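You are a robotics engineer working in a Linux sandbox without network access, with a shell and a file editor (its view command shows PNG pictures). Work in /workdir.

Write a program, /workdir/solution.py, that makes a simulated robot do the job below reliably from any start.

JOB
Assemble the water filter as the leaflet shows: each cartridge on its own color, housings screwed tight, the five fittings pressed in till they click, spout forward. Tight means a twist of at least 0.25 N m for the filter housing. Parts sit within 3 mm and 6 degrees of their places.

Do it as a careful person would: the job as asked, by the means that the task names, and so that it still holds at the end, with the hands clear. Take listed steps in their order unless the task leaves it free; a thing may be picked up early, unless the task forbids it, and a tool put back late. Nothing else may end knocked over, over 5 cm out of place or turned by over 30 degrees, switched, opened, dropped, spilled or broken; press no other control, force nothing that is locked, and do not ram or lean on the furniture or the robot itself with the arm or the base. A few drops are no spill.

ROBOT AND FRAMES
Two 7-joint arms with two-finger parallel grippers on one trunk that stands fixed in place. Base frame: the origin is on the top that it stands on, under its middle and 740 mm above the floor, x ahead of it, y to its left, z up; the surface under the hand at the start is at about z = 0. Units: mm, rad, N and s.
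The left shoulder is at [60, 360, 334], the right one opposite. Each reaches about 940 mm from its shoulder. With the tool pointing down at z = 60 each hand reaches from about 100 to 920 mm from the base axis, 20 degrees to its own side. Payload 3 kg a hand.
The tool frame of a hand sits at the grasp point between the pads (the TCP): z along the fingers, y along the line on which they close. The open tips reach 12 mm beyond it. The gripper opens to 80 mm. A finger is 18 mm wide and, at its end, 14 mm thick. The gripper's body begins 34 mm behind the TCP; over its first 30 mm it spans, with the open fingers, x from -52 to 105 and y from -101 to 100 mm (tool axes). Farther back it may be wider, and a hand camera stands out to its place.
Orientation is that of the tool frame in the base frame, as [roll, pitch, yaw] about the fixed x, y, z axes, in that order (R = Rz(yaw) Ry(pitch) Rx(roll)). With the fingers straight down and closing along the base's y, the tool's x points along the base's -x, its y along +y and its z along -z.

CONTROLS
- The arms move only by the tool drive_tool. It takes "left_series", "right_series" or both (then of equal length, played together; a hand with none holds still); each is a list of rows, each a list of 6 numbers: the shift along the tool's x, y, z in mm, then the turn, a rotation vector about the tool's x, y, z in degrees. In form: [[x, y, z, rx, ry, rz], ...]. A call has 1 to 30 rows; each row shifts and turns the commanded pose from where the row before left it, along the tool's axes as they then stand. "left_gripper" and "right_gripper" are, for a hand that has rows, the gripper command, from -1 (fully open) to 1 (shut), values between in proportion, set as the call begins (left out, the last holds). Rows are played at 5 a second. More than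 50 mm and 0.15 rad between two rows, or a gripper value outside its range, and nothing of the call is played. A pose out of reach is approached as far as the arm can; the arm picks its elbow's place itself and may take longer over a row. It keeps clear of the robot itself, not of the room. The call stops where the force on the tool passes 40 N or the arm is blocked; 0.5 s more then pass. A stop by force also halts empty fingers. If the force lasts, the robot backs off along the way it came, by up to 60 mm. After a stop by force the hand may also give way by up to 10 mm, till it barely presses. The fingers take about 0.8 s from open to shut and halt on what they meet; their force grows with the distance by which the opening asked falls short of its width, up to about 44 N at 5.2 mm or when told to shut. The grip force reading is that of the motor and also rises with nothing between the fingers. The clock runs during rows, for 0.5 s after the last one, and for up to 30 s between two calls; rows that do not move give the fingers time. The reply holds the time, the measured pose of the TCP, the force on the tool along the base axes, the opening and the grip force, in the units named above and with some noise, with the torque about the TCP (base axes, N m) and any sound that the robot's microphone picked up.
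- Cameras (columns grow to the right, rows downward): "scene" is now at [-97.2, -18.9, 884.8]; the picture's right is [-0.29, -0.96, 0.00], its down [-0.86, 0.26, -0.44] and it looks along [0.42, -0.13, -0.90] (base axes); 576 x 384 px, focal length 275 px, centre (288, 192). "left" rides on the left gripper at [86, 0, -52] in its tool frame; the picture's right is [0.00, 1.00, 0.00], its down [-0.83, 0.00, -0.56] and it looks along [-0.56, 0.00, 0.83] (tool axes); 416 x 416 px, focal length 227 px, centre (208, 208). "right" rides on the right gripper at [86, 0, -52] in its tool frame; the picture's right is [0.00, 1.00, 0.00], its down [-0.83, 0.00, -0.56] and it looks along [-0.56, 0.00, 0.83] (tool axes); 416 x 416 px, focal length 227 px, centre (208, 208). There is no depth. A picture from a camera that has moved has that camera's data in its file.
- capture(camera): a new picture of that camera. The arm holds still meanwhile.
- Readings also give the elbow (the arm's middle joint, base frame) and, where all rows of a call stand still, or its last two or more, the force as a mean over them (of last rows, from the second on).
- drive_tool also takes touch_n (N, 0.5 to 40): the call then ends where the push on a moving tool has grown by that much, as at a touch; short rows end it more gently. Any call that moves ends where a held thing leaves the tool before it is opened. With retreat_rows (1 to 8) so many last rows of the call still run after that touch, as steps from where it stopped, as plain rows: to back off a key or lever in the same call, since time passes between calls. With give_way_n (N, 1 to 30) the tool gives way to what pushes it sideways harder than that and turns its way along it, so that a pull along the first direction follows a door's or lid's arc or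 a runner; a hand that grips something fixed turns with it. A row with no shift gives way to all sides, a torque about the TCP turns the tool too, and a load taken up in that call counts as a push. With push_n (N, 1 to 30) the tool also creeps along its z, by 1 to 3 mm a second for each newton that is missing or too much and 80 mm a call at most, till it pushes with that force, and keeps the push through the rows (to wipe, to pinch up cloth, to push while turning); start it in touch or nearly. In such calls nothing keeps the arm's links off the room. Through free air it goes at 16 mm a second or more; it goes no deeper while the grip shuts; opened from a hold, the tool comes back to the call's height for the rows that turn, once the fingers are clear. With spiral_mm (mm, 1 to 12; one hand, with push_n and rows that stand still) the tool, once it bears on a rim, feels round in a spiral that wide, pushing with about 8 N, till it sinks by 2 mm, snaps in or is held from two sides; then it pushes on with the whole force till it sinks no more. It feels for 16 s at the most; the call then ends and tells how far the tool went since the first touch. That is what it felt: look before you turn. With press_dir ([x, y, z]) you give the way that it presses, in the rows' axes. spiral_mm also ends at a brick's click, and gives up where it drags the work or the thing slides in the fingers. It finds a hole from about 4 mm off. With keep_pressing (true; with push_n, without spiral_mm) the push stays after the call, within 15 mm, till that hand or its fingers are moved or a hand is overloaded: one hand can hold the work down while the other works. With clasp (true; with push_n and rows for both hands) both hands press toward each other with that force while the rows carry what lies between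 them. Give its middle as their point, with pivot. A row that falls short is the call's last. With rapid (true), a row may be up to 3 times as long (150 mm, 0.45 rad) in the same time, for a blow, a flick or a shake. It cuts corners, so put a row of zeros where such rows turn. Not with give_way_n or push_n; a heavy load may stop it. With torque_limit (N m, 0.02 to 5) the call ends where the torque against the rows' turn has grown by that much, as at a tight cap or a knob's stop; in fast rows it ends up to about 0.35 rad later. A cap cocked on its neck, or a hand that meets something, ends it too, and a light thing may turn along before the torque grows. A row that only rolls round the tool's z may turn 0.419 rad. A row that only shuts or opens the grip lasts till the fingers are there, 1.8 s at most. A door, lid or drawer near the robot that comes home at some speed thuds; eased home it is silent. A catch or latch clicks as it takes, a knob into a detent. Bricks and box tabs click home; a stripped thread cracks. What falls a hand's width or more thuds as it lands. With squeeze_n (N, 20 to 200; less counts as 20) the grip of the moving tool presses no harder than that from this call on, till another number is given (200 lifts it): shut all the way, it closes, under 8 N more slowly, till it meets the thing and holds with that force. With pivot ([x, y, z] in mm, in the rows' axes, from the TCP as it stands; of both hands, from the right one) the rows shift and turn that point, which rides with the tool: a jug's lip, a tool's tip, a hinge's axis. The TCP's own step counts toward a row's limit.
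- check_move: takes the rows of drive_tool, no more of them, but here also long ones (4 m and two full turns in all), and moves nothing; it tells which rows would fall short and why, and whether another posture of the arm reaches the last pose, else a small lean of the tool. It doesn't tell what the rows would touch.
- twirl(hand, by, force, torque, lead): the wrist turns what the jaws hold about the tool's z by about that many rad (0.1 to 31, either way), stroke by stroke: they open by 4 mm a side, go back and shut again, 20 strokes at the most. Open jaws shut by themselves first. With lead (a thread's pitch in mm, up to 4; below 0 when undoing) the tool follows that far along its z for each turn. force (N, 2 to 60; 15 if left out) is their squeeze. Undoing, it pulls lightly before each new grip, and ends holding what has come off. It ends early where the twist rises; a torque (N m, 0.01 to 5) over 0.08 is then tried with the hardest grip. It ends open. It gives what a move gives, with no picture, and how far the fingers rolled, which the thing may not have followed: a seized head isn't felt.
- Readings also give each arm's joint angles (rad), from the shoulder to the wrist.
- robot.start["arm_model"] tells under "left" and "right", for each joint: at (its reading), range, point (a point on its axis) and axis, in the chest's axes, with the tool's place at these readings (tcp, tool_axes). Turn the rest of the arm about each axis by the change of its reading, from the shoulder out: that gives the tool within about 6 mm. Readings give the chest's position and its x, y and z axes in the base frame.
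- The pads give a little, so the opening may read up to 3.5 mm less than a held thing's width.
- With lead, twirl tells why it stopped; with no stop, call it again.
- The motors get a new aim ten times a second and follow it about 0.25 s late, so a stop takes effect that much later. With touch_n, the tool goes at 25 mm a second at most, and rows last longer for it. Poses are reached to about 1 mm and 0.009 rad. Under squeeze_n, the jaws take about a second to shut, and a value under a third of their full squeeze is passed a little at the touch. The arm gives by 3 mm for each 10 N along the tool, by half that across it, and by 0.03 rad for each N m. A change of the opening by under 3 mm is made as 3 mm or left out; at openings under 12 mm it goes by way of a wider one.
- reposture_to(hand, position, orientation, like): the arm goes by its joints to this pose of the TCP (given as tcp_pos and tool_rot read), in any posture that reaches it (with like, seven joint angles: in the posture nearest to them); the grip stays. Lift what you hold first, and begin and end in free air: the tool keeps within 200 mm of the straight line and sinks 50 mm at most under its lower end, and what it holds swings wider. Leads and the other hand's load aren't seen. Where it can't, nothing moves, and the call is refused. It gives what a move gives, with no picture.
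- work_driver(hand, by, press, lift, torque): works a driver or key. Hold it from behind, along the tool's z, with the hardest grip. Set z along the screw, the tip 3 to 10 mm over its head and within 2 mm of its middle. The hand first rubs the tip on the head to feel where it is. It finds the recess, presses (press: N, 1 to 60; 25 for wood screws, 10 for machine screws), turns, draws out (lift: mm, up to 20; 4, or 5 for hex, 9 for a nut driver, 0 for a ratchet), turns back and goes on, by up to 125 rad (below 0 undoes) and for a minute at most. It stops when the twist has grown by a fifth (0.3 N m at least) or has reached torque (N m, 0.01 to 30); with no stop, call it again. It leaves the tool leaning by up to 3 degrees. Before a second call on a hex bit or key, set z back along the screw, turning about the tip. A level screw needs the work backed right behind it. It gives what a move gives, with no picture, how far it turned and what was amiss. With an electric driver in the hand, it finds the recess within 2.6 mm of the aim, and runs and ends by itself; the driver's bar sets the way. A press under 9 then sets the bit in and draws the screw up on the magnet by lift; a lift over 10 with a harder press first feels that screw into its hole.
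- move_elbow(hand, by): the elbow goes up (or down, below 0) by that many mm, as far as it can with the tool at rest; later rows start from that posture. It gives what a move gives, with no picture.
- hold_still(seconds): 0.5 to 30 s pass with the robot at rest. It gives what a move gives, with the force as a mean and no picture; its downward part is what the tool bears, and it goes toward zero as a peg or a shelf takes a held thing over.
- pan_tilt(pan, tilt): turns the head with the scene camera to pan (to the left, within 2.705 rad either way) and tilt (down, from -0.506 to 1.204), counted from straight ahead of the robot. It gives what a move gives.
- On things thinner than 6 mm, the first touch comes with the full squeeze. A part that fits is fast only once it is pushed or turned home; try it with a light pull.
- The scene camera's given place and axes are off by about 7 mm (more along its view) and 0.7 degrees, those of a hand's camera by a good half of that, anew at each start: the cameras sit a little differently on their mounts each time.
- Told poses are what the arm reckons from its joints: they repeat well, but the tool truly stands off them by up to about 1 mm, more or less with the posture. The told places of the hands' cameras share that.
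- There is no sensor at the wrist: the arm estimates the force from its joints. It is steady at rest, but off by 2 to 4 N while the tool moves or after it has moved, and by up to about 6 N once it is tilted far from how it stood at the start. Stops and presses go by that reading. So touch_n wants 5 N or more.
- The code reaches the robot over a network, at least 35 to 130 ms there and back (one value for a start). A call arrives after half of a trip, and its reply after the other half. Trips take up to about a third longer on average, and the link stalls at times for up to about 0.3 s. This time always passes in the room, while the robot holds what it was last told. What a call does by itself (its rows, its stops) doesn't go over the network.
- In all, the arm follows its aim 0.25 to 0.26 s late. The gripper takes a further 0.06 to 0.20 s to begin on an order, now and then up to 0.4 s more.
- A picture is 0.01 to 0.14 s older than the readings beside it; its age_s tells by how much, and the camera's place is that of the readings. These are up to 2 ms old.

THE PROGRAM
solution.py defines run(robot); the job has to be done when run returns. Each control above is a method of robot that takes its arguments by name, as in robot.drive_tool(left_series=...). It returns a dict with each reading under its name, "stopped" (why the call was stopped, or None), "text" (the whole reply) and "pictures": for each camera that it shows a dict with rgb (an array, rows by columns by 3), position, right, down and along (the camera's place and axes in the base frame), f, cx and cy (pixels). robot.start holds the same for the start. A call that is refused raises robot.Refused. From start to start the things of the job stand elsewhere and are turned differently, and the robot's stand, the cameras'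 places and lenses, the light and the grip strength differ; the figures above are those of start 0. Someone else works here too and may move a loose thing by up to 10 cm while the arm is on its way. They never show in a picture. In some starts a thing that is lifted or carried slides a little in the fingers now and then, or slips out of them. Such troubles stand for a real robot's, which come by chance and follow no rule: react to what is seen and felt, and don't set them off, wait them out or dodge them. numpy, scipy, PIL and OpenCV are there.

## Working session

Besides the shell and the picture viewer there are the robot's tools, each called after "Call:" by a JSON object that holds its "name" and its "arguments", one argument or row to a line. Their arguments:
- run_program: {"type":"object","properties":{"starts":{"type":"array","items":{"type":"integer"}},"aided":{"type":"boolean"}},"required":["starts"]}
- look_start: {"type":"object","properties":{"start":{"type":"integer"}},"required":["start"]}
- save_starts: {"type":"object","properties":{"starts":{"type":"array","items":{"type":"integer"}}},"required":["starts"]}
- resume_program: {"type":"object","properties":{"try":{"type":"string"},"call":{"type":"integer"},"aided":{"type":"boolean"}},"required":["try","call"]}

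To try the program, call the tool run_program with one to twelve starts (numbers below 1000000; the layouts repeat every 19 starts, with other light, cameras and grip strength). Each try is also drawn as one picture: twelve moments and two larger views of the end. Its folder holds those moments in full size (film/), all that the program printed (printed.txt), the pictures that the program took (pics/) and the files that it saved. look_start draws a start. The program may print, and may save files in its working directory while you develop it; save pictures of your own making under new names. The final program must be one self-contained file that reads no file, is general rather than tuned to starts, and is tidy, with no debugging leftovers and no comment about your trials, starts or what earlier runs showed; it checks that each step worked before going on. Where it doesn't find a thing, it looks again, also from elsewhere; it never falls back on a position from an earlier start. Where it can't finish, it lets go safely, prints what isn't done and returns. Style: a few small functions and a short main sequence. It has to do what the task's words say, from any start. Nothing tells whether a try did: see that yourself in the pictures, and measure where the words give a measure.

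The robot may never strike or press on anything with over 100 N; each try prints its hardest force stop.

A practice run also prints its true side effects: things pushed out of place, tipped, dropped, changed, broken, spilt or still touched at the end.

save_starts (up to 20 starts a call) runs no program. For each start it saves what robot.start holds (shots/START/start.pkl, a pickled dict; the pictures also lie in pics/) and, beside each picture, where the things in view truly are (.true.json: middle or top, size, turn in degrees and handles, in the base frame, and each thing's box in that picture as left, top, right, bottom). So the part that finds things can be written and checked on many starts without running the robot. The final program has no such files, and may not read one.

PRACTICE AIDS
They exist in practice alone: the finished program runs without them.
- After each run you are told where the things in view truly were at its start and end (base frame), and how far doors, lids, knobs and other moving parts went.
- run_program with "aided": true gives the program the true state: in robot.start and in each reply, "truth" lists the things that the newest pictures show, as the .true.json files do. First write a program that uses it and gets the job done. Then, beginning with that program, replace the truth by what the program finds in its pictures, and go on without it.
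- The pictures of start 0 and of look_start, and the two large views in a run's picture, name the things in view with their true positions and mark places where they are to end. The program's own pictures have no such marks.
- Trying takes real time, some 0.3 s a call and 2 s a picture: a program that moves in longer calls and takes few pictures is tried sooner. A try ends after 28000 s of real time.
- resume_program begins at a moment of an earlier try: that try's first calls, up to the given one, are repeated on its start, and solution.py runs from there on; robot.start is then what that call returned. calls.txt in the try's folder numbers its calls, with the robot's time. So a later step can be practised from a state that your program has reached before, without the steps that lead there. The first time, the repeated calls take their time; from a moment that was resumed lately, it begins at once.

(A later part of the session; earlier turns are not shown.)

```bash
cd /workdir && cat src/a_* src/b_*
```

```text
"""Assembles the water filter in the leaflet's order: seal rings, cartridges, housings, fittings, spout.

Every thing has a model made of boxes and cylinders. The models are fitted to the hand cameras'
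pictures, and the same models tell which grasps and arm paths are free. Units: mm, rad, N.
"""
import contextlib
import itertools
from collections import namedtuple

import cv2
import numpy as np
from scipy.sparse.csgraph import dijkstra
from scipy.spatial.transform import Rotation

DEG = np.pi / 180
RNG = np.random.default_rng(0)


class Setback(Exception):
    """A step did not work out; the part is looked for again and the step is planned anew."""


class Refusal(Setback):
    """The robot refused a call, and nothing moved."""


# ---------------------------------------------------------------- geometry

def turn(axis, angle):
    """4x4 rotations about 'x', 'y' or 'z', for one angle or an array of them."""
    i, j = {"x": (1, 2), "y": (2, 0), "z": (0, 1)}[axis]
    T = np.zeros(np.shape(angle) + (4, 4)) + np.eye(4)
    T[..., i, i] = T[..., j, j] = np.cos(angle)
    T[..., j, i] = np.sin(angle)
    T[..., i, j] = -np.sin(angle)
    return T


def shift(x=0.0, y=0.0, z=0.0):
    """4x4 translations, for numbers or arrays."""
    xyz = np.stack(np.broadcast_arrays(x, y, z), -1)
    T = np.zeros(xyz.shape[:-1] + (4, 4)) + np.eye(4)
    T[..., :3, 3] = xyz
    return T


def small_motion(step):
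    """The 4x4 matrix of a shift (step[:3]) and a rotation vector (step[3:])."""
    T = shift(*step[:3])
    T[:3, :3] = Rotation.from_rotvec(step[3:]).as_matrix()
    return T


def difference(a, b):
    """Shift and rotation vector that lead from pose a to pose b, in a's axes."""
    T = inv(a) @ b
    return np.r_[T[:3, 3], Rotation.from_matrix(T[:3, :3]).as_rotvec()]


def apply(T, points):
    return points @ np.swapaxes(T[..., :3, :3], -1, -2) + T[..., None, :3, 3]


def lean(T):
    """Angle between a pose's z and the vertical."""
    return np.arccos(np.clip(T[..., 2, 2], -1, 1))


def heading(T):
    return np.arctan2(T[1, 0], T[0, 0])


def norm(v):
    return np.linalg.norm(v, axis=-1)


def circle(n):
    return np.arange(n) * 2 * np.pi / n


def ramp(value, zero, one):
    return np.clip((value - zero) / (one - zero), 0, 1)


inv = np.linalg.inv
Piece = namedtuple("Piece", "frame half round bore paint")


def box(x, y, z, paint=None, frame=np.eye(4)):
    """A box over the three ranges."""
    span = np.array([x, y, z], float)
    return Piece(frame @ shift(*span.mean(1)), np.ptp(span, axis=1) / 2, False, 0, paint)


def rod(diameter, z, paint=None, frame=np.eye(4), bore=0):
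    """A cylinder or a tube along z."""
    r = diameter / 2
    return box((-r, r), (-r, r), z, paint, frame)._replace(round=True, bore=bore / 2)


def corners(piece):
    """Points whose convex hull is the piece."""
    flat = np.c_[np.cos(circle(32)), np.sin(circle(32))] if piece.round else [(1, 1), (1, -1), (-1, -1), (-1, 1)]
    unit = np.vstack([np.c_[flat, np.full(len(flat), z)] for z in (-1, 1)])
    return apply(piece.frame, unit * piece.half)


def depth_outside(piece, points):
    """Signed distance of points (in the model's frame) from the piece."""
    p = np.abs((points - piece.frame[:3, 3]) @ piece.frame[:3, :3])
    d = p - piece.half
    if piece.round:
        r = norm(p[..., :2])
        d = np.stack([np.maximum(r - piece.half[0], piece.bore - r) if piece.bore else r - piece.half[0], d[..., 2]], -1)
    return norm(np.maximum(d, 0)) + np.minimum(d.max(-1), 0)


def ray_hit(piece, origins, rays):
    """How far along each ray the piece begins; inf where the ray misses it."""
    o, d = (origins - piece.frame[:3, 3]) @ piece.frame[:3, :3], rays @ piece.frame[:3, :3] + 1e-9
    middle, half = -o / d, piece.half / np.abs(d)
    if not piece.round:
        near, far = (middle - half).max(-1), (middle + half).min(-1)
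    else:
        speed = d[..., 0] ** 2 + d[..., 1] ** 2
        closest = -(o[..., 0] * d[..., 0] + o[..., 1] * d[..., 1]) / speed
        miss = (o[..., 0] ** 2 + o[..., 1] ** 2) / speed - closest ** 2
        outer, inner = (np.sqrt(np.maximum(r ** 2 / speed - miss, 0)) for r in (piece.half[0], piece.bore))
        near = np.maximum(closest - outer, middle[..., 2] - half[..., 2])
        far = np.minimum(closest + outer, middle[..., 2] + half[..., 2])
        near = np.where(np.abs(near - closest) < inner, closest + inner, near)
    return np.where((near < far) & (near > 0), near, np.inf)


def edges(piece, spacing):
    """Points on a piece's sharp edges, and the edges' directions there."""
    points = []
    if piece.round:
        for r in {piece.half[0], piece.bore} - {0}:
            points += [((r * np.cos(a), r * np.sin(a), z), (-np.sin(a), np.cos(a), 0))
                       for a in circle(int(max(6 * r / spacing, min(2 * r, 18)))) for z in (-piece.half[2], piece.half[2])]
    else:
        for i in range(3):
            points += [(np.roll((t, u, v), i) * piece.half, np.eye(3)[i])
                       for t in spread(2 * piece.half[i] / spacing) for u in (-1, 1) for v in (-1, 1)]
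    points = np.array(points) @ piece.frame[:3, :3].T
    points[:, 0] += piece.frame[:3, 3]
    return points


def spread(count):
    """About that many numbers, evenly spread between -1 and 1."""
    count = int(count + 0.7)
    return (2 * np.arange(count) + 1) / max(count, 1) - 1


class Model:
    """The shape of a thing: painted pieces for the cameras, and the hull that the hands keep off.

    key is the paint to look for first, leans are the angles from upright at which the thing can rest,
    headings the ways in which it may be turned when it stands, and askew further turns to look for.
    """

    def __init__(self, pieces, hull=None, key=None, leans=(0,), headings=(0,), askew=()):
        self.pieces, self.hull, self.key = pieces, hull or pieces, key
        self.points = np.vstack([corners(p) for p in self.hull])
        self.low, self.high = self.points.min(0), self.points.max(0)
        self.middle = (self.low + self.high) / 2
        self.radius = norm(self.points - self.middle).max()
        self.spacing = self.radius / 9
        self.edges = np.vstack([edges(p, self.spacing) for p in pieces])
        self.round = len(headings) == 1
        self.leans = np.array(leans) * DEG
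        self.rests = np.array([turn("z", a) @ turn("x", b) for b in self.leans
                               for a in (circle(30) if np.sin(b) > 0.1 else headings)]
                              + [turn("z", a) @ tilted for tilted in askew for a in circle(20)])

    def set_down(self, turns, spots):
        """Poses with these turns that have the middle over the spots and the lowest point at their height."""
        points = apply(turns, self.points - self.middle)
        return shift(spots[..., 0], spots[..., 1], spots[..., 2] - points[..., 2].min(-1)) @ turns @ shift(*-self.middle)

    def distance(self, pose, balls, limit=40.0):
        """How far balls (..., 4: centre and radius) are from the thing at this pose, up to limit."""
        result = np.full(balls.shape[:-1], limit)
        local = (balls[..., :3] - pose[:3, 3]) @ pose[:3, :3]
        near = np.maximum(self.low - local, local - self.high).max(-1) < balls[..., 3] + limit
        if near.any():
            local, radii = local[near], balls[..., 3][near]
            result[near] = np.minimum(limit, np.min([depth_outside(p, local) for p in self.hull], 0) - radii)
        return result


def move_balls(T, balls):
    centres = apply(T, balls[:, :3])
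    return np.concatenate([centres, np.broadcast_to(balls[:, 3:], centres.shape[:-1] + (1,))], -1)


def ball_grid(xs, ys, zs, radius):
    return np.array([(x, y, z, radius) for x in xs for y in ys for z in zs], float)


def cheapest_path(cost, true_cost, patience):
    """The cheapest path from node 0 to node 1, or None.

    cost holds a guess for each edge (0: no edge); true_cost is asked only for edges on promising paths.
    """
    known = np.zeros(cost.shape, bool)
    for _ in range(patience):
        lengths, previous = dijkstra(cost, directed=False, indices=1, return_predecessors=True)
        if np.isinf(lengths[0]):
            break
        path = [0]
        while path[-1] != 1:
            path.append(previous[path[-1]])
        for a, b in zip(path, path[1:]):
            if not known[a, b]:
                guess, known[a, b], known[b, a] = max(cost[a, b], cost[b, a]), True, True
                cost[a, b] = cost[b, a] = true_cost(a, b)
                if not 0 < cost[a, b] <= guess:
                    break
        else:
            return path
    return None


# ---------------------------------------------------------------- the things
# A part's z is up when it is assembled, and its origin is the middle of its lower end.

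BASE_TOP, PORT_TOP, NECK_TOP, PEG_TOP, STEM = 39.2, 52.2, 53.8, 63.0, 11.3
NECKS = {"white": (30, 86), "black": (30, 0), "green": (30, -86)}
PORTS = {"blue": (-44, 108), "brass": (-44, 52), "red": (-44, -4), "black": (-44, -56), "white": (-44, -108)}
SQUARE = np.arange(-45, 46, 7.5) * DEG


def base_model():
    skin = (BASE_TOP, BASE_TOP + 0.2)
    hull = [box((-67.5, 67.5), (-129.5, 129.5), (0, BASE_TOP), "gray")]
    hull += [rod(46.8, (BASE_TOP, NECK_TOP), paint, shift(*at), bore=42) for paint, at in NECKS.items()]
    hull += [rod(12, (BASE_TOP, PEG_TOP), paint, shift(*at)) for paint, at in NECKS.items()]
    hull += [rod(20, (BASE_TOP, PORT_TOP), paint, shift(*at), bore=11) for paint, at in PORTS.items()]
    floors = [rod(size, skin, paint, shift(*at)) for size, places in ((42, NECKS), (11, PORTS)) for paint, at in places.items()]
    labels = [box((-42.2, -35.4), (-16, 16), skin, paint, shift(*at)) for paint, at in NECKS.items()]
    return Model(hull + floors + labels, hull, "green", headings=SQUARE)


def spout_model():
    arch = [rod(8.6, (-5.5, 5.5), "chrome", shift(-26, 0, 90.5) @ turn("y", -a) @ shift(26)) for a in np.arange(11.25, 180, 22.5) * DEG]
    pipe = [rod(9.6, (0, STEM), "white"), rod(19.4, (STEM, 38.5), "white"), rod(8.6, (38.5, 90.5), "chrome"),
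            rod(8.6, (77, 90.5), "chrome", shift(-52))]
    return Model(pipe + arch, key="white", leans=(0, 90, 270), headings=circle(30))


def cartridge_model(paint):
    return Model([rod(37.3, (0.3, 77.7), paint, bore=13), rod(13, (3, 75), "black")], [rod(37.5, (0, 78))], paint, (0, 90))


SLAB = box((-165, 165), (-140, 140), (0, 10), "gray")
BASE = base_model()
RIB_BOARD = Model([SLAB] + [box((-141.5, -68.5), (y - 7, y + 7), (10, 18), "wood") for y in (-90, 0, 90)], key="gray", headings=SQUARE)
BAR_TOP, PEG_HOLES = 25.5, [(-35.2, -84), (-35.2, 76), (-115, -84), (-115, -4), (-115, 76)]
BARS = [box((x - 14, x + 14), (-110, 111), (10, BAR_TOP), "wood") for x in (-35.2, -115)]
PEG_BOARD = Model([SLAB] + BARS + [rod(10.6, (BAR_TOP, BAR_TOP + 0.2), "black", shift(*at)) for at in PEG_HOLES], [SLAB] + BARS,
                  "gray", headings=SQUARE)
LEAFLET_FACE = box((0, 2), (-210.5, 210.5), (0, 297), "paper", shift(-96, 0, 6) @ turn("y", 30 * DEG))
LEAFLET = Model([LEAFLET_FACE], [LEAFLET_FACE, box((-97, 97), (-212, 212), (0, 10)), box((20, 97), (-212, 212), (0, 200))],
                "paper", headings=SQUARE)
RING = Model([rod(58.8, (0.8, 4.2), "red", bore=48.8)], [rod(58.8, (0, 5), bore=48.8)], "red", askew=turn("x", np.radians((25, 55, 85))))
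HOUSING = Model([rod(56.5, (0.3, 14), "blue", bore=50.4), rod(55.3, (14, 82), "glass", bore=50.4), rod(56.5, (82, 87), "blue"),
                 rod(35, (87, 104.6), "blue")], [rod(57, (0, 88)), rod(35.5, (88, 105))], "blue", (0, 90, 180))
SIDEWAYS = shift(z=30.5) @ turn("y", np.pi / 2)
ELBOW = Model([rod(10, (0, STEM), "white"), rod(18, (STEM, 39.8), "blue"), rod(16.2, (0, 22.4), "blue", SIDEWAYS),
               rod(12.6, (22.4, 25.2), "white", SIDEWAYS)], key="blue", leans=(0, 90, 180, 270), headings=circle(30),
              askew=[turn("x", np.pi / 2) @ turn("z", roll * DEG) for roll in (45, 90, 135)])
GAUGE = Model([rod(9.5, (0, STEM), "brass"), rod(14.2, (STEM, 19.8), "brass"), rod(37.7, (19.8, 34.2), "brass"),
               rod(34.7, (34.2, 34.5), "white")], key="brass", leans=(0, 55, 90, 180))
STOPPER = Model([rod(9.6, (0, STEM), "red"), rod(18, (STEM, 26.8), "red"), rod(21.7, (26.8, 31.7), "red")], key="red", leans=(0, 82, 180))
KNOB = Model([rod(9.5, (0, STEM), "gloss"), rod(17.5, (STEM, 15.6), "gloss"), rod(29.2, (15.6, 31.2), "gloss")], key="black",
             leans=(0, 90, 180))
SPOUT = spout_model()
FITTINGS = (ELBOW, GAUGE, STOPPER, KNOB, SPOUT)
CARTRIDGES = {paint: cartridge_model(paint) for paint in NECKS}
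POLE = Model([rod(120, (0, 110)), box((0, 88), (-60, 60), (0, 110)), rod(56, (0, 1000)), box((-180, 60), (-90, 90), (800, 1000))])
PEDESTAL = Model([rod(170, (0, 270)), box((-160, 0), (-95, 95), (0, 130))])     # with the margin that the robot keeps
```

```bash
cd /workdir && cat src/c_* src/e_*
```

```text
# ---------------------------------------------------------------- the arms and hands
# Figures are those of the right arm, stretched straight up, from its shoulder; the left is its mirror image.

JOINT_AXES = "zyzyzyz"
JOINT_POINTS = np.array([(0, 0, 0), (0, 0, 0), (0, 0, 316), (82.5, 0, 316), (0, 0, 700), (0, 0, 700), (-88, 0, 807)])
TOOL_AT_ZERO = shift(-88, 0, 907)
JOINT_LOW = np.array([-2.862, -1.727, -2.862, 0.105, -2.862, -0.575, -3.647])
JOINT_HIGH = np.array([2.862, 1.727, 2.862, 3.036, 2.862, 3.124, 2.076])
JOINT_WEIGHT = np.array([1.2, 1.2, 1.0, 1.0, 0.7, 0.7, 0.5])
PARKED = np.array([0.45, -0.4, -1.3, 1.6, 0.0, 1.6, -0.4])
LINK_BALLS = {
    1: [(0, 55, 0, 62), (0, -55, 0, 62), (0, 0, 100, 62), (0, 0, 170, 60)],
    2: [(0, 0, 235, 60), (45, 25, 285, 60), (82, 55, 316, 56)],
    3: [(82, -55, 316, 56), (45, -25, 350, 60), (0, 0, 410, 60)],
    4: [(0, 0, 470, 58), (0, 35, 520, 52), (0, 70, 570, 42), (0, 85, 620, 38), (0, 65, 665, 50), (0, 65, 700, 58)],
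    5: [(0, 0, 700, 52), (-45, 0, 700, 52), (-88, 0, 680, 50), (-88, 0, 725, 48)],
    6: [(-88, 0, 760, 48), (-88, 0, 785, 47), (-88, -65, 775, 30)],
}
LINK_BALLS = {link: np.array(balls, float) for link, balls in LINK_BALLS.items()}
PALM_BALLS = np.vstack([
    ball_grid((-13, 13), np.linspace(-94, 94, 17), [-41], 8), ball_grid((-14, 14), np.linspace(-85, 85, 9), [-62], 18),
    ball_grid([0], np.linspace(-72, 72, 7), [-88], 32), ball_grid((-46, -36), (-14, 0, 14), (-46, -61, -76), 9),
    [(90, 0, -61, 20), (92, 9, -55, 10), (92, -9, -55, 10), (65, 0, -69, 13), (45, 0, -76, 13)]]) + (0, 0, 0, 2)
CAMERA_MOUNT = shift(86, 0, -52) @ turn("y", -34.2 * DEG) @ turn("z", np.pi / 2)
DOWN = turn("y", np.pi)


def finger_pieces(opening):
    """The two fingers, each as its tip, its slanted middle and its root."""
    y = opening / 2
    return [box((-9.5, 9.5), (y + a, y + b), z, frame=turn("z", side)) for side in (0, np.pi)
            for a, b, z in ((0, 14, (-9, 12)), (6, 22, (-22, -9)), (10, 27, (-40, -22)))]


def hand_balls(opening):
    """Balls and points that outline the hand at this opening, in the tool's frame."""
    y = opening / 2
    finger = np.vstack([ball_grid((-9, 0, 9), (y, y + 7, y + 14), (12, 5, -2, -9), 0),
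                        ball_grid((-4, 4), [y + 14], [-17], 8), ball_grid((-3, 3), [y + 18], [-28], 9)])
    return np.vstack([finger, finger * (1, -1, 1, 1), PALM_BALLS])


def body_balls(model):
    """Balls that fill a model, for when it is carried."""
    balls = []
    for piece in model.hull:
        r, h = max(piece.half[:2]), piece.half[2]
        along = np.linspace(-1, 1, int(2 * h / r) + 2) * max(h - 0.6 * r, 0)
        balls.append(move_balls(piece.frame, ball_grid([0], [0], along, 1.15 * r)))
    return np.vstack(balls)


class Kinematics:
    """Forward and inverse kinematics of one arm, for many postures at once."""

    def __init__(self, side):
        self.mirror = np.diag([1.0, -1.0 if side == "left" else 1.0, 1.0, 1.0])
        self.shoulder = self.mirror @ shift(60, -360, 334)

    def links(self, q):
        frames, T = [], self.shoulder
        for j, (axis, point) in enumerate(zip(JOINT_AXES, JOINT_POINTS)):
            step = turn(axis, q[..., j])
            step[..., :3, 3] = point - step[..., :3, :3] @ point
            T = T @ step
            frames.append(T)
        return frames

    def tool(self, q):
        return self.links(q)[-1] @ TOOL_AT_ZERO @ self.mirror

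    def balls(self, q, hand):
        """Balls round the links and round the hand (given in the tool's frame), in the base frame."""
        frames = self.links(q)
        arm = np.concatenate([move_balls(frames[link], balls) for link, balls in LINK_BALLS.items()], -2)
        return arm, move_balls(frames[-1] @ TOOL_AT_ZERO @ self.mirror, hand)

    def postures(self, pose, spare=0.14):
        """Postures that reach a tool pose and stay off the joints' limits, swept over the last joint."""
        T = inv(self.shoulder) @ pose @ self.mirror
        q7 = np.tile(np.arange(JOINT_LOW[6] + spare, JOINT_HIGH[6] - spare, 0.04), 2)
        R6 = T[:3, :3] @ turn("z", -q7)[:, :3, :3]
        v = -np.einsum("nji,nj->ni", R6, T[:3, 3] + R6 @ (88, 0, -207))
        upper, fore = np.hypot(82.5, 316), np.hypot(82.5, 384)
        with np.errstate(invalid="ignore"):
            q4 = np.arccos(((v ** 2).sum(1) - upper ** 2 - fore ** 2) / (2 * upper * fore))
            q4 += np.arctan2(82.5, 316) + np.arctan2(82.5, 384)
            u = turn("y", -q4)[:, :3, :3] @ (-82.5, 0, -316) + (82.5, 0, -384)
            branch = np.repeat([1, -1], len(q7) // 2)
            q6 = branch * np.arccos(u[:, 2] / np.hypot(v[:, 0], v[:, 2])) - np.arctan2(v[:, 0], v[:, 2])
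        w = np.einsum("nij,nj->ni", turn("y", q6)[:, :3, :3], v)
        q5 = np.arctan2(0, u[:, 0]) - np.arctan2(w[:, 1], w[:, 0])
        R3 = R6 @ (turn("y", -q6) @ turn("z", -q5) @ turn("y", -q4))[:, :3, :3]
        q1, q2, q3 = np.arctan2(R3[:, 1, 2], R3[:, 0, 2]), lean(R3), np.arctan2(R3[:, 2, 1], -R3[:, 2, 0])
        q = np.c_[q1, q2, q3, q4, q5, q6, q7]
        q = np.vstack([q, q * (1, -1, 1, 1, 1, 1, 1) + (np.pi, 0, np.pi, 0, 0, 0, 0)])
        centre = (JOINT_LOW + JOINT_HIGH) / 2
        q = (q - centre + np.pi) % (2 * np.pi) - np.pi + centre
        return q[(joint_room(q) > spare) & (np.abs(q[:, 2]) < 2.1)]

    def follow(self, q, poses):
        """The postures that the arm takes from q on along a row of tool poses, as far as it can reach them."""
        way, nudges = [], np.vstack([np.zeros(7), np.eye(7) * 1e-4])
        for pose in poses:
            for _ in range(5):
                T = inv(self.tool(q + nudges)) @ pose
                error = np.c_[T[:, :3, 3], 300 * Rotation.from_matrix(T[:, :3, :3]).as_rotvec()]
                if norm(error[0]) < 0.3:
                    break
                J = (error[0] - error[1:]).T / 1e-4
                q = q + J.T @ np.linalg.solve(J @ J.T + 25 * np.eye(6), error[0])
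            if norm(error[0]) > 1 or joint_room(q) < 0.06:
                break
            way.append(q)
        return np.array(way).reshape(-1, 7)


def joint_room(q):
    return np.minimum(q - JOINT_LOW, JOINT_HIGH - q).min(-1)


def effort(a, b):
    return norm((a - b) * JOINT_WEIGHT)


def strain(q):
    """How awkward a posture is: near a joint's limit, twisted, or stretched out."""
    return 6 * np.maximum(0, 0.4 - joint_room(q)) + 0.4 * q[..., 2] ** 2 + 4 * np.maximum(0, 0.95 - q[..., 3])


# ---------------------------------------------------------------- moving the arms

class Thing:
    def __init__(self, name, model, pose=None):
        self.name, self.model, self.pose = name, model, pose

    def middle(self):
        return apply(self.pose, self.model.middle[None])[0]


class Cell:
    """The robot with its latest readings, and everything that is known to stand around it."""

    def __init__(self, robot):
        self.robot, self.reply, self.clicks = robot, robot.start, 0
        self.arms = [Arm(self, side) for side in ("left", "right")]
        self.all = [Thing("pole", POLE, shift())] + [Thing("pedestal", PEDESTAL, shift(60, y)) for y in (360, -360)]
        self.base, self.peg_board = Thing("filter base", BASE), Thing("peg board", PEG_BOARD)

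    @property
    def things(self):
        """The things whose places are known."""
        return [thing for thing in self.all if thing.pose is not None]

    @contextlib.contextmanager
    def supposing(self, poses):
        """Take things to be at other poses for a while."""
        real = {thing: thing.pose for thing in poses}
        try:
            for thing, pose in poses.items():
                thing.pose = pose
            yield
        finally:
            for thing, pose in real.items():
                thing.pose = pose

    def seat(self, part):
        return self.base.pose @ part.place

    def peg_holes(self):
        return [self.peg_board.pose @ shift(*at, BAR_TOP - STEM) for at in PEG_HOLES]

    def call(self, control, **arguments):
        try:
            self.reply = getattr(self.robot, control)(**arguments)
        except self.robot.Refused as refusal:
            raise Refusal(f"{control} was refused: {refusal}")
        self.clicks += any(sound in self.reply["text"] for sound in ("snap", "click"))
        for arm in (arm for arm in self.arms if arm.held):
            arm.held.pose = arm.pose @ arm.in_hand
            if arm.read("opening") < 1 or "left the tool" in self.reply["text"]:
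                arm.drop()
                raise Setback("it slipped out of the fingers")
        return self.reply

    def distance(self, balls, skip=()):
        """How far each ball is from the table and the things on it."""
        skip = list(skip) + [arm.held for arm in self.arms]
        gaps = [t.model.distance(t.pose, balls) for t in self.things if t not in skip]
        return np.min(gaps + [balls[..., 2] - balls[..., 3]], 0)


def ball_gap(a, b):
    return (norm(a[..., :, None, :3] - b[..., None, :, :3]) - a[..., :, None, 3] - b[..., None, :, 3]).min((-1, -2))


def straight(a, b, step=20.0, angle=0.1):
    """Poses along the straight line from a to b, a itself left out."""
    d = difference(a, b)
    n = int(max(norm(d[:3]) / step, norm(d[3:]) / angle)) + 1
    return [a @ small_motion(d * i / n) for i in range(1, n + 1)]


class Arm:
    def __init__(self, cell, side):
        self.cell, self.side, self.kin = cell, side, Kinematics(side)
        self.camera_error = np.zeros(6)
        self.held, self.in_hand = None, None    # the part in the hand, and its pose in the tool's frame
        self.ceiling = 0.0                      # the height from which the hand last came down

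    def read(self, name):
        return np.array(self.cell.reply[f"{self.side}_{name}"], float)

    @property
    def q(self):
        return self.read("joint angles")

    @property
    def pose(self):
        T = shift(*self.read("tcp_pos"))
        T[:3, :3] = Rotation.from_euler("xyz", self.read("tool_rot")).as_matrix()
        return T

    @property
    def other(self):
        return next(arm for arm in self.cell.arms if arm is not self)

    def outline(self):
        hand = hand_balls(self.read("opening"))
        return np.vstack([hand, move_balls(self.in_hand, self.held.kind.balls)]) if self.held else hand

    def room(self, q, hand, other_q=PARKED, skip=()):
        """The free room round the links and round the hand, for each posture."""
        links, hand = self.kin.balls(q, hand)
        fixed = np.vstack(self.other.kin.balls(other_q, PALM_BALLS[::4]))
        ends = np.concatenate([links[..., 14:, :], hand[..., ::3, :]], -2)
        robot = np.minimum(np.minimum(ball_gap(links, fixed), ball_gap(ends, fixed) - 20), ball_gap(ends, links[..., :7, :]) - 15)
        return np.minimum(self.cell.distance(links[..., 3:, :], skip).min(-1), robot), self.cell.distance(hand, skip).min(-1)

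    def way_is_free(self, a, b, hand):
        """Whether the joints can go straight from a to b. The room asked for grows away from the two ends."""
        way = np.linspace(a, b, int(effort(a, b) / 0.04) + 3)
        tcp = self.kin.tool(way)[:, :3, 3]
        room = np.minimum(*self.room(way, hand, self.other.q))
        needed = np.minimum(*(room[end] + np.maximum(norm(tcp - tcp[end]) - 30, 0) / 12 for end in (0, -1)))
        return (room > np.minimum(needed, 26) - 4).all()

    def way_out(self, q, hand):
        """Postures that lead from q up into the open, in growing steps."""
        way = [q]
        for step in (0.02, 0.03, 0.05, 0.07, 0.1, 0.15, 0.2):
            near = np.clip(way[-1] + RNG.normal(0, step, (80, 7)), JOINT_LOW + 0.11, JOINT_HIGH - 0.11)
            room = np.minimum(*self.room(near, hand, self.other.q))
            way.append(near[(room + self.kin.tool(near)[:, 2, 3] / 10 - 3 * strain(near)).argmax()])
        return way[1:]

    def route(self, goal):
        """Postures to pass through on a free way to the goal, short and low if possible."""
        hand = self.outline()
        if self.way_is_free(self.q, goal, hand):
            return [goal]
        for scatter in (0.2, 0.3, 0.3, 0.6):
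            ends = np.array([self.q, goal, PARKED] + self.way_out(self.q, hand) + self.way_out(goal, hand))
            blends = ends[RNG.integers(len(ends), size=(400, 2))].mean(1) + RNG.normal(0, scatter, (400, 7))
            blends = blends[(np.minimum(*self.room(blends, hand, self.other.q)) > 28) & (joint_room(blends) > 0.15)]
            nodes = np.vstack([ends, blends[np.argsort(self.kin.tool(blends)[:, 2, 3] + RNG.uniform(0, 600, len(blends)))[:50]]])
            toll = 0.3 + 2 * ramp(self.kin.tool(nodes)[:, 2, 3], 300, 900)
            cost = effort(nodes[:, None], nodes) + toll[:, None] + toll
            path = cheapest_path(cost, lambda a, b: cost[a, b] * self.way_is_free(nodes[a], nodes[b], hand), 400)
            if path:
                return nodes[path[1:]]
        raise Setback("there is no free way for the arm")

    def reposture(self, q):
        """Take a posture close by, by the joints or else by the tool's rows. Returns False if the arm was stopped."""
        poses = self.kin.tool(np.linspace(self.q, q, 4))
        try:
            return not self.cell.call("reposture_to", hand=self.side, position=poses[-1, :3, 3].tolist(), like=q.tolist(),
                                      orientation=Rotation.from_matrix(poses[-1, :3, :3]).as_euler("xyz").tolist())["stopped"]
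        except Refusal:
            return all(self.slide(pose, touch_n=15) for pose in poses[1:])

    def swing(self, goal):
        """Move the joints straight to a posture, in short legs: on a long one the robot may choose a way of its own.

        Returns False if the arm has strayed from that line.
        """
        way = np.linspace(self.q, goal, int(effort(self.q, goal) / (0.45 if self.held else 0.9)) + 2)
        for before, q in zip(way, way[1:]):
            if not self.reposture(q):
                self.reposture(before)
                raise Setback("the arm was stopped on its way")
            links = self.kin.balls(np.array([self.q, q]), PALM_BALLS)[0]
            if norm(links[0] - links[1])[2:].max() > 90:
                return False
        return True

    def travel(self, goal):
        """Go to a posture through free air, with the other arm parked."""
        self.ceiling = 0.0
        if goal is not PARKED and effort(self.other.q, PARKED) > 0.4:
            self.other.travel(PARKED)
        for _ in range(3):
            if all(self.swing(q) for q in self.route(goal)):
                return
        raise Setback("the arm does not take the planned posture")

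    def rows(self, rows, opening=None, **options):
        if opening is not None:
            options[f"{self.side}_gripper"] = float(1 - opening / 40)
        return self.cell.call("drive_tool", **{f"{self.side}_series": np.asarray(rows, float).tolist()}, **options)

    def slide(self, goal, step=25.0, **options):
        """Move the tool along a straight line. Returns False if it was stopped on the way or fell short."""
        poses = [self.pose] + straight(self.pose, goal, step)
        rows = [difference(a, b) / (1, 1, 1, DEG, DEG, DEG) for a, b in zip(poses, poses[1:])]
        stopped = any(self.rows(rows[i:i + 30], **options)["stopped"] for i in range(0, len(rows), 30))
        return not stopped and norm(self.pose[:3, 3] - goal[:3, 3]) < 8

    def grip(self, opening, **options):
        self.rows(np.zeros((2, 6)), opening, **options)
        return self.read("opening")

    def carry(self, part, in_hand):
        self.held, self.in_hand, part.pose = part, in_hand, self.pose @ in_hand

    def drop(self):
        """Take the held part to lie under where it was last."""
        part, self.held = self.held, None
        spot = part.middle()[:2]
        part.pose = part.model.set_down(np.eye(4), np.r_[spot, floor_under(spot[None], self.cell.things)])

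    def let_go(self, opening):
        self.held = None
        self.grip(opening)

    def capture(self):
        return View(self.cell.robot.capture(camera=self.side)["pictures"][self.side], self)
```

```bash
cd /workdir && cat src/d_*
```

```text
# ---------------------------------------------------------------- seeing

PAINTS = ["none", "blue", "glass", "green", "red", "brass", "black", "gloss", "white", "gray", "wood", "paper", "chrome"]
WOOD_TINT = np.array([0.21, 0.30])
Outline = namedtuple("Outline", "points normals inside outside weight")


def paint_maps(rgb):
    """The picture with its colour cast and exposure taken out, its edges, and how well each pixel suits each paint."""
    level = np.log(rgb + 8)
    tint = level[..., :2] - level[..., 1:]
    cast = np.zeros(2)
    for _ in range(3):
        off = tint - cast - WOOD_TINT * ((tint - cast).sum(-1, keepdims=True) > 0.25)
        table = (norm(off) < 0.15) & (level[..., 1] > 4)
        cast += np.median(off[table], 0) if table.any() else 0
    level -= np.array([cast[0], 0, -cast[1]]) + (np.median(level[table, 1]) if table.any() else 5)
    red, yellow, light = level[..., 0] - level[..., 1], level[..., 1] - level[..., 2], level.max(-1)
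    warm, colour, around = red + yellow, np.ptp(level, axis=-1), np.minimum(cv2.blur(light, (75, 75)), 0)
    image = np.exp(level).astype(np.float32)
    slope = norm(cv2.morphologyEx(image, cv2.MORPH_GRADIENT, np.ones((3, 3)))) / norm(image)
    maps = dict(
        none=np.ones_like(red), chrome=ramp(cv2.medianBlur(slope, 5), 0.08, 0.3),
        blue=ramp(warm, -0.35, -0.7), glass=ramp(warm, 0.25, 0.0) * ramp(warm, -1.2, -0.8),
        green=ramp(red, -0.1, -0.3) * ramp(yellow, 0.05, 0.25), red=ramp(red, 0.45, 0.7),
        brass=ramp(yellow, 0.45, 0.7) * ramp(red, 0.7, 0.55), black=ramp(light, -0.4, -0.8) * ramp(colour, 0.6, 0.35),
        white=ramp(light - around, -0.4, 0.2) * ramp(colour, 0.42, 0.28), gray=ramp(colour, 0.32, 0.2) * ramp(light, -1.2, -0.8),
        wood=ramp(warm, 0.25, 0.4) * ramp(red, 0.55, 0.45), paper=ramp(light, -0.3, 0.15) * ramp(colour, 0.45, 0.33))
    maps["gloss"] = np.maximum(maps["black"], 0.5 * ramp(colour, 0.7, 0.5))
    return image, ramp(slope, 0.06, 0.2), np.array([maps[paint] for paint in PAINTS], np.float16)


class View:
    """One picture from a hand's camera."""

    def __init__(self, picture, arm):
        self.arm, self.tool, self.opening = arm, arm.pose, arm.read("opening")
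        self.told = shift(*picture["position"])
        self.told[:3, :3] = Rotation.from_matrix(np.c_[picture["right"], picture["down"], picture["along"]]).as_matrix()
        self.f, self.centre = picture["f"], np.array([picture["cx"], picture["cy"]]) - 0.5
        self.image, self.edges, self.maps = paint_maps(cv2.GaussianBlur(np.float32(picture["rgb"]), (0, 0), 0.6))
        self.size = np.array(self.image.shape[1::-1])
        self.mask_hand()

    @property
    def camera(self):
        return self.told @ small_motion(self.arm.camera_error)

    def project(self, points):
        """The pixels of points that are given in the camera's frame."""
        return points[..., :2] / np.maximum(points[..., 2:], 1) * self.f + self.centre

    def cover(self, pieces, pose, margin, hollow=()):
        """The pixels that pieces cover, with a margin; of pieces with a paint in hollow, only the border."""
        mask, to_camera = np.zeros(self.size[::-1], np.uint8), inv(self.camera) @ pose
        for piece in pieces:
            points = apply(to_camera, corners(piece))
            if points[:, 2].min() > 5:
                border = cv2.convexHull(np.int32(self.project(points)))
                cv2.polylines(mask, [border], True, 1, 2 * margin + 1)
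                if piece.paint not in hollow:
                    cv2.fillConvexPoly(mask, border, 1)
        return mask > 0

    def mask_hand(self):
        self.clear = ~self.cover(finger_pieces(self.opening), self.tool, 3 if self.arm.camera_error.any() else 12)
        self.clear[:2] = self.clear[-36:] = self.clear[:, :2] = self.clear[:, -2:] = False

    def index(self, pixels):
        """Row and column of the nearest pixels."""
        pixels = np.clip(pixels + 0.5, 0, self.size - 1).astype(np.intp)
        return pixels[..., 1], pixels[..., 0]


def paints_hit(pieces, eyes, rays):
    """How far each ray gets, and the paint that it meets."""
    hits = np.array([ray_hit(p, eyes, rays) for p in pieces])
    paints = np.array([PAINTS.index(p.paint or "none") for p in pieces])[hits.argmin(0)]
    return hits.min(0), np.where(np.isinf(hits.min(0)), 0, paints)


def outline(model, poses, view, others=()):
    """Where the picture should show a change of paint if the model stood at each of the poses.

    The points are in the model's frame; the normals are in the picture and lead from inside to outside.
    Things in others (for a single pose only) may hide some of the points.
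    """
    to_camera = inv(view.camera) @ poses
    eyes = inv(to_camera)[:, None, :3, 3]
    samples = [np.broadcast_to(model.edges, (len(poses),) + model.edges.shape)]
    for piece in (p for p in model.pieces if p.round):
        eye = apply(inv(piece.frame), eyes[:, 0])
        angles = np.arctan2(eye[:, 1:2], eye[:, :1]) + np.arccos(np.minimum(piece.half[0] / norm(eye[:, None, :2]), 1)) * (1, -1)
        for z in spread(2 * piece.half[2] / model.spacing):
            flank = apply(piece.frame, np.stack([np.cos(angles), np.sin(angles), np.full_like(angles, z)], -1) * piece.half)
            samples.append(np.stack([flank, np.broadcast_to(piece.frame[:3, 2], flank.shape)], -2))
    points, tangents = np.moveaxis(np.concatenate(samples, 1), -2, 0)
    rays = points - eyes
    across = np.cross(rays, tangents)
    across /= norm(across)[..., None] + 1e-9
    gap = across * 1.3 * norm(rays)[..., None] / view.f
    reach, paints = paints_hit(model.pieces, eyes, np.array([rays, rays - gap, rays + gap]))
    valid = (paints[1] != paints[2]) & (reach[0] > 1 - 1.0 / norm(rays))
    flip = reach[2] < reach[1]
    inside, outside = np.where(flip, paints[2], paints[1]), np.where(flip, paints[1], paints[2])
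    across[flip] *= -1
    share = 1 / np.maximum(valid.sum(1, keepdims=True), 12)
    for thing in others:
        T = inv(thing.pose) @ poses[0]
        far, paint = paints_hit(thing.model.pieces, apply(T, eyes), (rays + across * norm(gap)[..., None]) @ T[:3, :3].T)
        valid &= (far > 0.99) & (paint != inside)
    normals = (across @ np.swapaxes(to_camera[:, :3, :3], 1, 2))[..., :2]
    order = np.argsort(~valid, 1, kind="stable")[:, :max(valid.sum(1).max(), 1)]
    pick = np.arange(len(poses))[:, None], order
    return Outline(*(part[pick] for part in (points, normals / (norm(normals)[..., None] + 1e-9), inside, outside, valid * share)))


def evidence(view, line, inner, outer):
    """From 0 to 1: how well pairs of pixels show the change of paint that an outline expects."""
    a, b = view.image[inner], view.image[outer]
    contrast = ((a - b) ** 2).sum(-1) / ((a + b) ** 2).sum(-1)
    behind = np.where(line.outside > 0, 0.5 + 0.5 * view.maps[(line.outside,) + outer], 1)
    return view.maps[(line.inside,) + inner] * behind * (1 - 0.5 * view.maps[(line.inside,) + outer]) * contrast / (contrast + 0.004)


def match(model, poses, views, offsets=np.zeros((1, 3)), margin=0.0, others=()):
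    """For each offset and pose: how well the pictures show the model there, from 0 to 1."""
    total, seen = np.zeros((2, len(offsets), len(poses)))
    for view in views:
        line = outline(model, poses, view, others)
        if margin:
            thin = line.weight.shape[1] // 50 + 1
            line = Outline(*(part[:, ::thin] for part in line[:-1]), line.weight[:, ::thin] * thin)
        camera = view.camera
        points = np.float32(apply(inv(camera) @ poses, line.points) + (offsets @ camera[:3, :3])[:, None, None])
        pixels, gap = view.project(points), line.normals * np.maximum(1.5, margin * view.f / np.maximum(points[..., 2:], 50))
        inner, outer = view.index(pixels - gap), view.index(pixels + gap)
        weight = line.weight * (view.clear[inner] & view.clear[outer])
        total += (weight * evidence(view, line, inner, outer)).sum(-1)
        seen += weight.sum(-1)
    return 2 * total / (seen + len(views) + 0.2)


def trace(model, pose, view, reach, others):
    """Look across the outline, up to reach mm, for the real edges: model points, normals, pixels and weights."""
    line = Outline(*(part[0, :, None] for part in outline(model, pose[None], view, others)))
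    points = apply(inv(view.camera) @ pose, line.points)
    reach = np.clip(reach * view.f / np.median(points[..., 2]), 2, 25)
    steps = np.arange(-int(2 * reach) - 3, int(2 * reach) + 4) / 2
    pixels = view.project(points) + steps[:, None] * line.normals
    inner, outer = view.index(pixels - 1.5 * line.normals), view.index(pixels + 1.5 * line.normals)
    colours = cv2.remap(view.image, np.float32(pixels), None, cv2.INTER_LINEAR, borderMode=cv2.BORDER_REPLICATE)
    slope = norm(np.gradient(colours, axis=1)) ** 2
    sharpness = np.sqrt(slope) / norm(colours)
    quality = evidence(view, line, inner, outer) * sharpness / (sharpness + 0.06) * np.exp(-0.5 * (steps / reach) ** 2)
    best = quality[:, 3:-3].argmax(1)[:, None] + 3
    rows, window = np.arange(len(best))[:, None], best + np.arange(-3, 4)
    peak = slope[rows, window] ** 2 + 1e-12
    found = (peak[..., None] * pixels[rows, window]).sum(1) / peak.sum(1, keepdims=True)
    weight = (quality * (line.weight > 0) * (view.clear[inner] & view.clear[outer]))[rows, best][:, 0]
    good = weight > 0.06
    return line.points[good, 0], line.normals[good, 0], found[good], np.sqrt(weight[good])


FREE = np.array([30, 30, 30, 0.6, 0.6, 0.6])
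FLAT = np.array([30, 30, 0, 0, 0, 0.6])
CAMERA_PLAY = np.array([5, 5, 5, 0.01, 0.01, 0.01])


def fit(model, pose, views, reaches, play=FREE, pivot=None, others=(), arms=()):
    """The pose that puts the model's outline on the pictures' edges.

    play says how far the model may shift and turn along the axes of pivot (by default the base frame's,
    through its middle). The cameras of the given arms are calibrated along with it.
    """
    pivot = shift(*apply(pose, model.middle[None])[0]) if pivot is None else pivot
    play = np.array(play)
    scale = np.concatenate([play] + [CAMERA_PLAY] * len(arms))
    x = np.concatenate([np.zeros(6)] + [arm.camera_error / CAMERA_PLAY for arm in arms])

    def take(x):
        for arm, error in zip(arms, (x * scale)[6:].reshape(-1, 6)):
            arm.camera_error = error
        return pivot @ small_motion(x[:6] * play) @ inv(pivot) @ pose

    def misses(x):
        moved = take(x)
        return np.concatenate([((view.project(apply(inv(view.camera) @ moved, points)) - found) * normals).sum(1) * weight
                               for view, (points, normals, found, weight) in zip(views, traces)] + [x / 2])

    for reach in reaches:
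        traces = [trace(model, take(x), view, reach, others) for view in views]
        for _ in range(3):
            now = misses(x)
            J = np.array([(misses(x + step) - now) / 1e-4 if s else step[0] * 0 * now for step, s in zip(np.eye(len(x)) * 1e-4, scale)]).T
            w = 1 / (1 + (now / (0.25 + 0.2 * reach)) ** 2)
            x = x - np.linalg.solve(J.T * w @ J + 1e-6 * np.eye(len(x)), J.T * w @ now)
    return take(x)


def showing(views, point):
    """The views that have the point in the picture."""
    pixels = [view.project(apply(inv(view.camera), point[None]))[0] for view in views]
    return [view for view, pixel in zip(views, pixels) if (pixel > 0).all() and (pixel < view.size - (0, 36)).all()]


def floor_under(spots, things):
    """The height of the table, board or base at each spot (x, y)."""
    above, heights = np.c_[spots, np.full(len(spots), 60.0)], [np.zeros(len(spots))]
    for thing in things:
        if thing.model in (BASE, RIB_BOARD, PEG_BOARD):
            local = apply(inv(thing.pose), above)
            heights += [60 - ray_hit(p, local, -thing.pose[2, :3]) for p in thing.model.hull if not p.round]
    return np.max(heights, 0)


def neighbours(model, pose, things, within=60):
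    middle = apply(pose, model.middle[None])[0]
    return [t for t in things if t.model.distance(t.pose, np.r_[middle, model.radius][None], within + 1)[0] < within]


def overlap(model, pose, things):
    """How deep the model would reach into the table or into other things."""
    points = move_balls(pose, np.c_[model.edges[:, 0], np.zeros(len(model.edges))])
    return -min([points[:, 2].min()] + [t.model.distance(t.pose, points, 1).min() for t in things])


def colour_votes(model, points, views, things):
    """How many edges in the model's key paint the pictures show round each point, besides those of known things."""
    total, seen = np.zeros((2, len(points)))
    for view in views:
        camera, key = view.camera, view.maps[PAINTS.index(model.key)] * view.edges * view.clear
        for thing in things:
            key[view.cover(thing.model.pieces, thing.pose, 3, ["gray"] * (thing.model is not BASE or model.key != "white"))] = 0
        size = int(1.3 * model.radius * view.f / np.clip(norm(points - camera[:3, 3]).min() + 30, 100, 600)) | 1
        key = cv2.blur(key, (size, size)) - (model.radius < 100) * cv2.blur(key, (2 * size + 1,) * 2)
        pixel = view.index(view.project(apply(inv(camera), points)))
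        total += np.sqrt(key[pixel].clip(0)) * view.clear[pixel]
        seen += view.clear[pixel]
    return total / (seen + 0.5)


def settle(model, pose, things):
    """The pose raised or lowered until the model just touches what is under it."""
    points = apply(pose, model.points)
    floor = np.min([floor_under(points[:, :2] + aside, things) for aside in ((2, 2), (2, -2), (-2, 2), (-2, -2))], 0)
    return shift(z=(floor - points[:, 2]).max()) @ pose


def at_rest(model, pose, things):
    """The nearest pose in which the model can lie on a level floor."""
    up, middle = pose[2, :3], apply(pose, model.middle[None])
    ups = np.array([(0, np.sin(a), np.cos(a)) for a in model.leans])
    if model.round:
        ups = ups @ turn("z", np.arctan2(-up[0], up[1]))[:3, :3].T
    level = np.eye(4)
    level[:3, :3] = Rotation.align_vectors([(0, 0, 1)], [pose[:3, :3] @ ups[(ups @ up).argmax()]])[0].as_matrix() @ pose[:3, :3]
    return model.set_down(level, np.r_[middle[0, :2], floor_under(middle[:, :2], things)])


def polish(model, pose, views, things, reach):
    """Fit the model from a rough pose on. Returns how well it matches, and the pose.

    The model is taken to lie level unless it matches better askew, and there is something to lean on.
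    """
    views, near = showing(views, apply(pose, model.middle[None])[0]), neighbours(model, pose, things)
    if model.radius > 100:
        pose = fit(model, pose, views, (reach, reach / 2, reach / 4, 2), FLAT, others=near)
        return match(model, pose[None], views, others=near)[0, 0], pose
    free = fit(model, pose, views, (reach, reach / 2, 1.5, 1), FREE, others=near)
    level = fit(model, at_rest(model, free, near), views, (3, 2, 1), FLAT, others=near)
    for _ in range(2):
        free = fit(model, settle(model, free, near), views, (1.5,), FREE * (1, 1, 0, 1, 1, 1), others=near)
    propped = overlap(model, shift(z=6) @ at_rest(model, free, near), near) > -3 or np.ptp(floor_under(apply(free, model.points)[:, :2], near)) > 3
    return higher(*((match(model, pose[None], views, others=near)[0, 0] - doubt - 0.03 * max(overlap(model, pose, near) - 2, 0), pose)
                    for pose, doubt in ((level, 0), (free, 0.03 if propped else 0.15))))


def higher(*results):
    return max(results, key=lambda result: result[0])


def spots_round(model, centre, extent):
    step = max(model.radius / 11, 2.5)
    return np.mgrid[-extent[0]:extent[0]:step, -extent[1]:extent[1]:step].reshape(2, -1).T + centre[:2], step


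def search_near(model, views, things, centre, best=(0, None)):
    """Try all the ways in which the model can lie about a spot. Returns the best match and its pose."""
    reach = 0.7 * model.radius + 8
    spots, step = spots_round(model, centre, (reach, reach))
    spots = spots[norm(spots - centre[:2]) < reach]
    spots = np.c_[spots, floor_under(spots, things) * (model.radius < 100)]
    origin = np.median(spots, 0)
    poses = model.set_down(model.rests, origin)
    scores = match(model, poses, showing(views, origin + (0, 0, 10)), spots - origin, 0.7 * step)
    tried = []
    for i, j in zip(*np.unravel_index(np.argsort(-scores, None)[:400], scores.shape)):
        if len(tried) == 4 or scores[i, j] < max(0.6 * best[0], 0.72 * scores.max(), 0.15):
            break
        pose = shift(*spots[i] - origin) @ poses[j]
        points = apply(pose, model.points[::4] * ((0, 0, 1) if model.round else 1))
        if all(norm(points - other).max() > 0.35 * model.radius for other in tried) and overlap(model, pose, things) < 14:
            tried.append(points)
            best = higher(best, polish(model, pose, views, things, 2 * step))
    return best


def search_at(model, views, things, places):
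    """Try the model upright at each of a few places, in any heading."""
    poses = np.array([place @ turn("z", a) for place in places for a in circle(1 if model.round else 36)])
    pose = poses[match(model, poses, views, margin=2.5)[0].argmax()]
    near = neighbours(model, pose, things)
    sway = 0.02 * (model is SPOUT)
    pose = fit(model, pose, views, (4, 2, 1), (3, 3, 1.5, sway, sway, 0.3), shift(*pose[:3, 3]), near)
    return match(model, pose[None], views, others=near)[0, 0], pose


def search(model, views, things, centre, extent, best=(0, None)):
    """Look for a model anywhere in an area, first where most of its key paint shows."""
    spots = spots_round(model, centre, extent)[0]
    height = min(np.ptp(apply(rest, model.points)[:, 2]) for rest in model.rests) / 2 + 7
    points = np.c_[spots, np.full(len(spots), height)]
    votes = colour_votes(model, points, views, things)
    points, votes = points[votes > 0.02], votes[votes > 0.02]
    for thing in (t for t in things if t.model.radius < 100):
        votes[thing.model.distance(thing.pose, np.c_[points, 0 * votes], 1) < 0] = 0
    for count in range(12):
        if not votes.any() or best[0] > 0.6 - 0.04 * count:
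            break
        peak = points[votes.argmax()]
        votes[norm(points - peak) < 0.7 * model.radius + 8] = 0
        best = search_near(model, views, things, peak, best)
    return best
```

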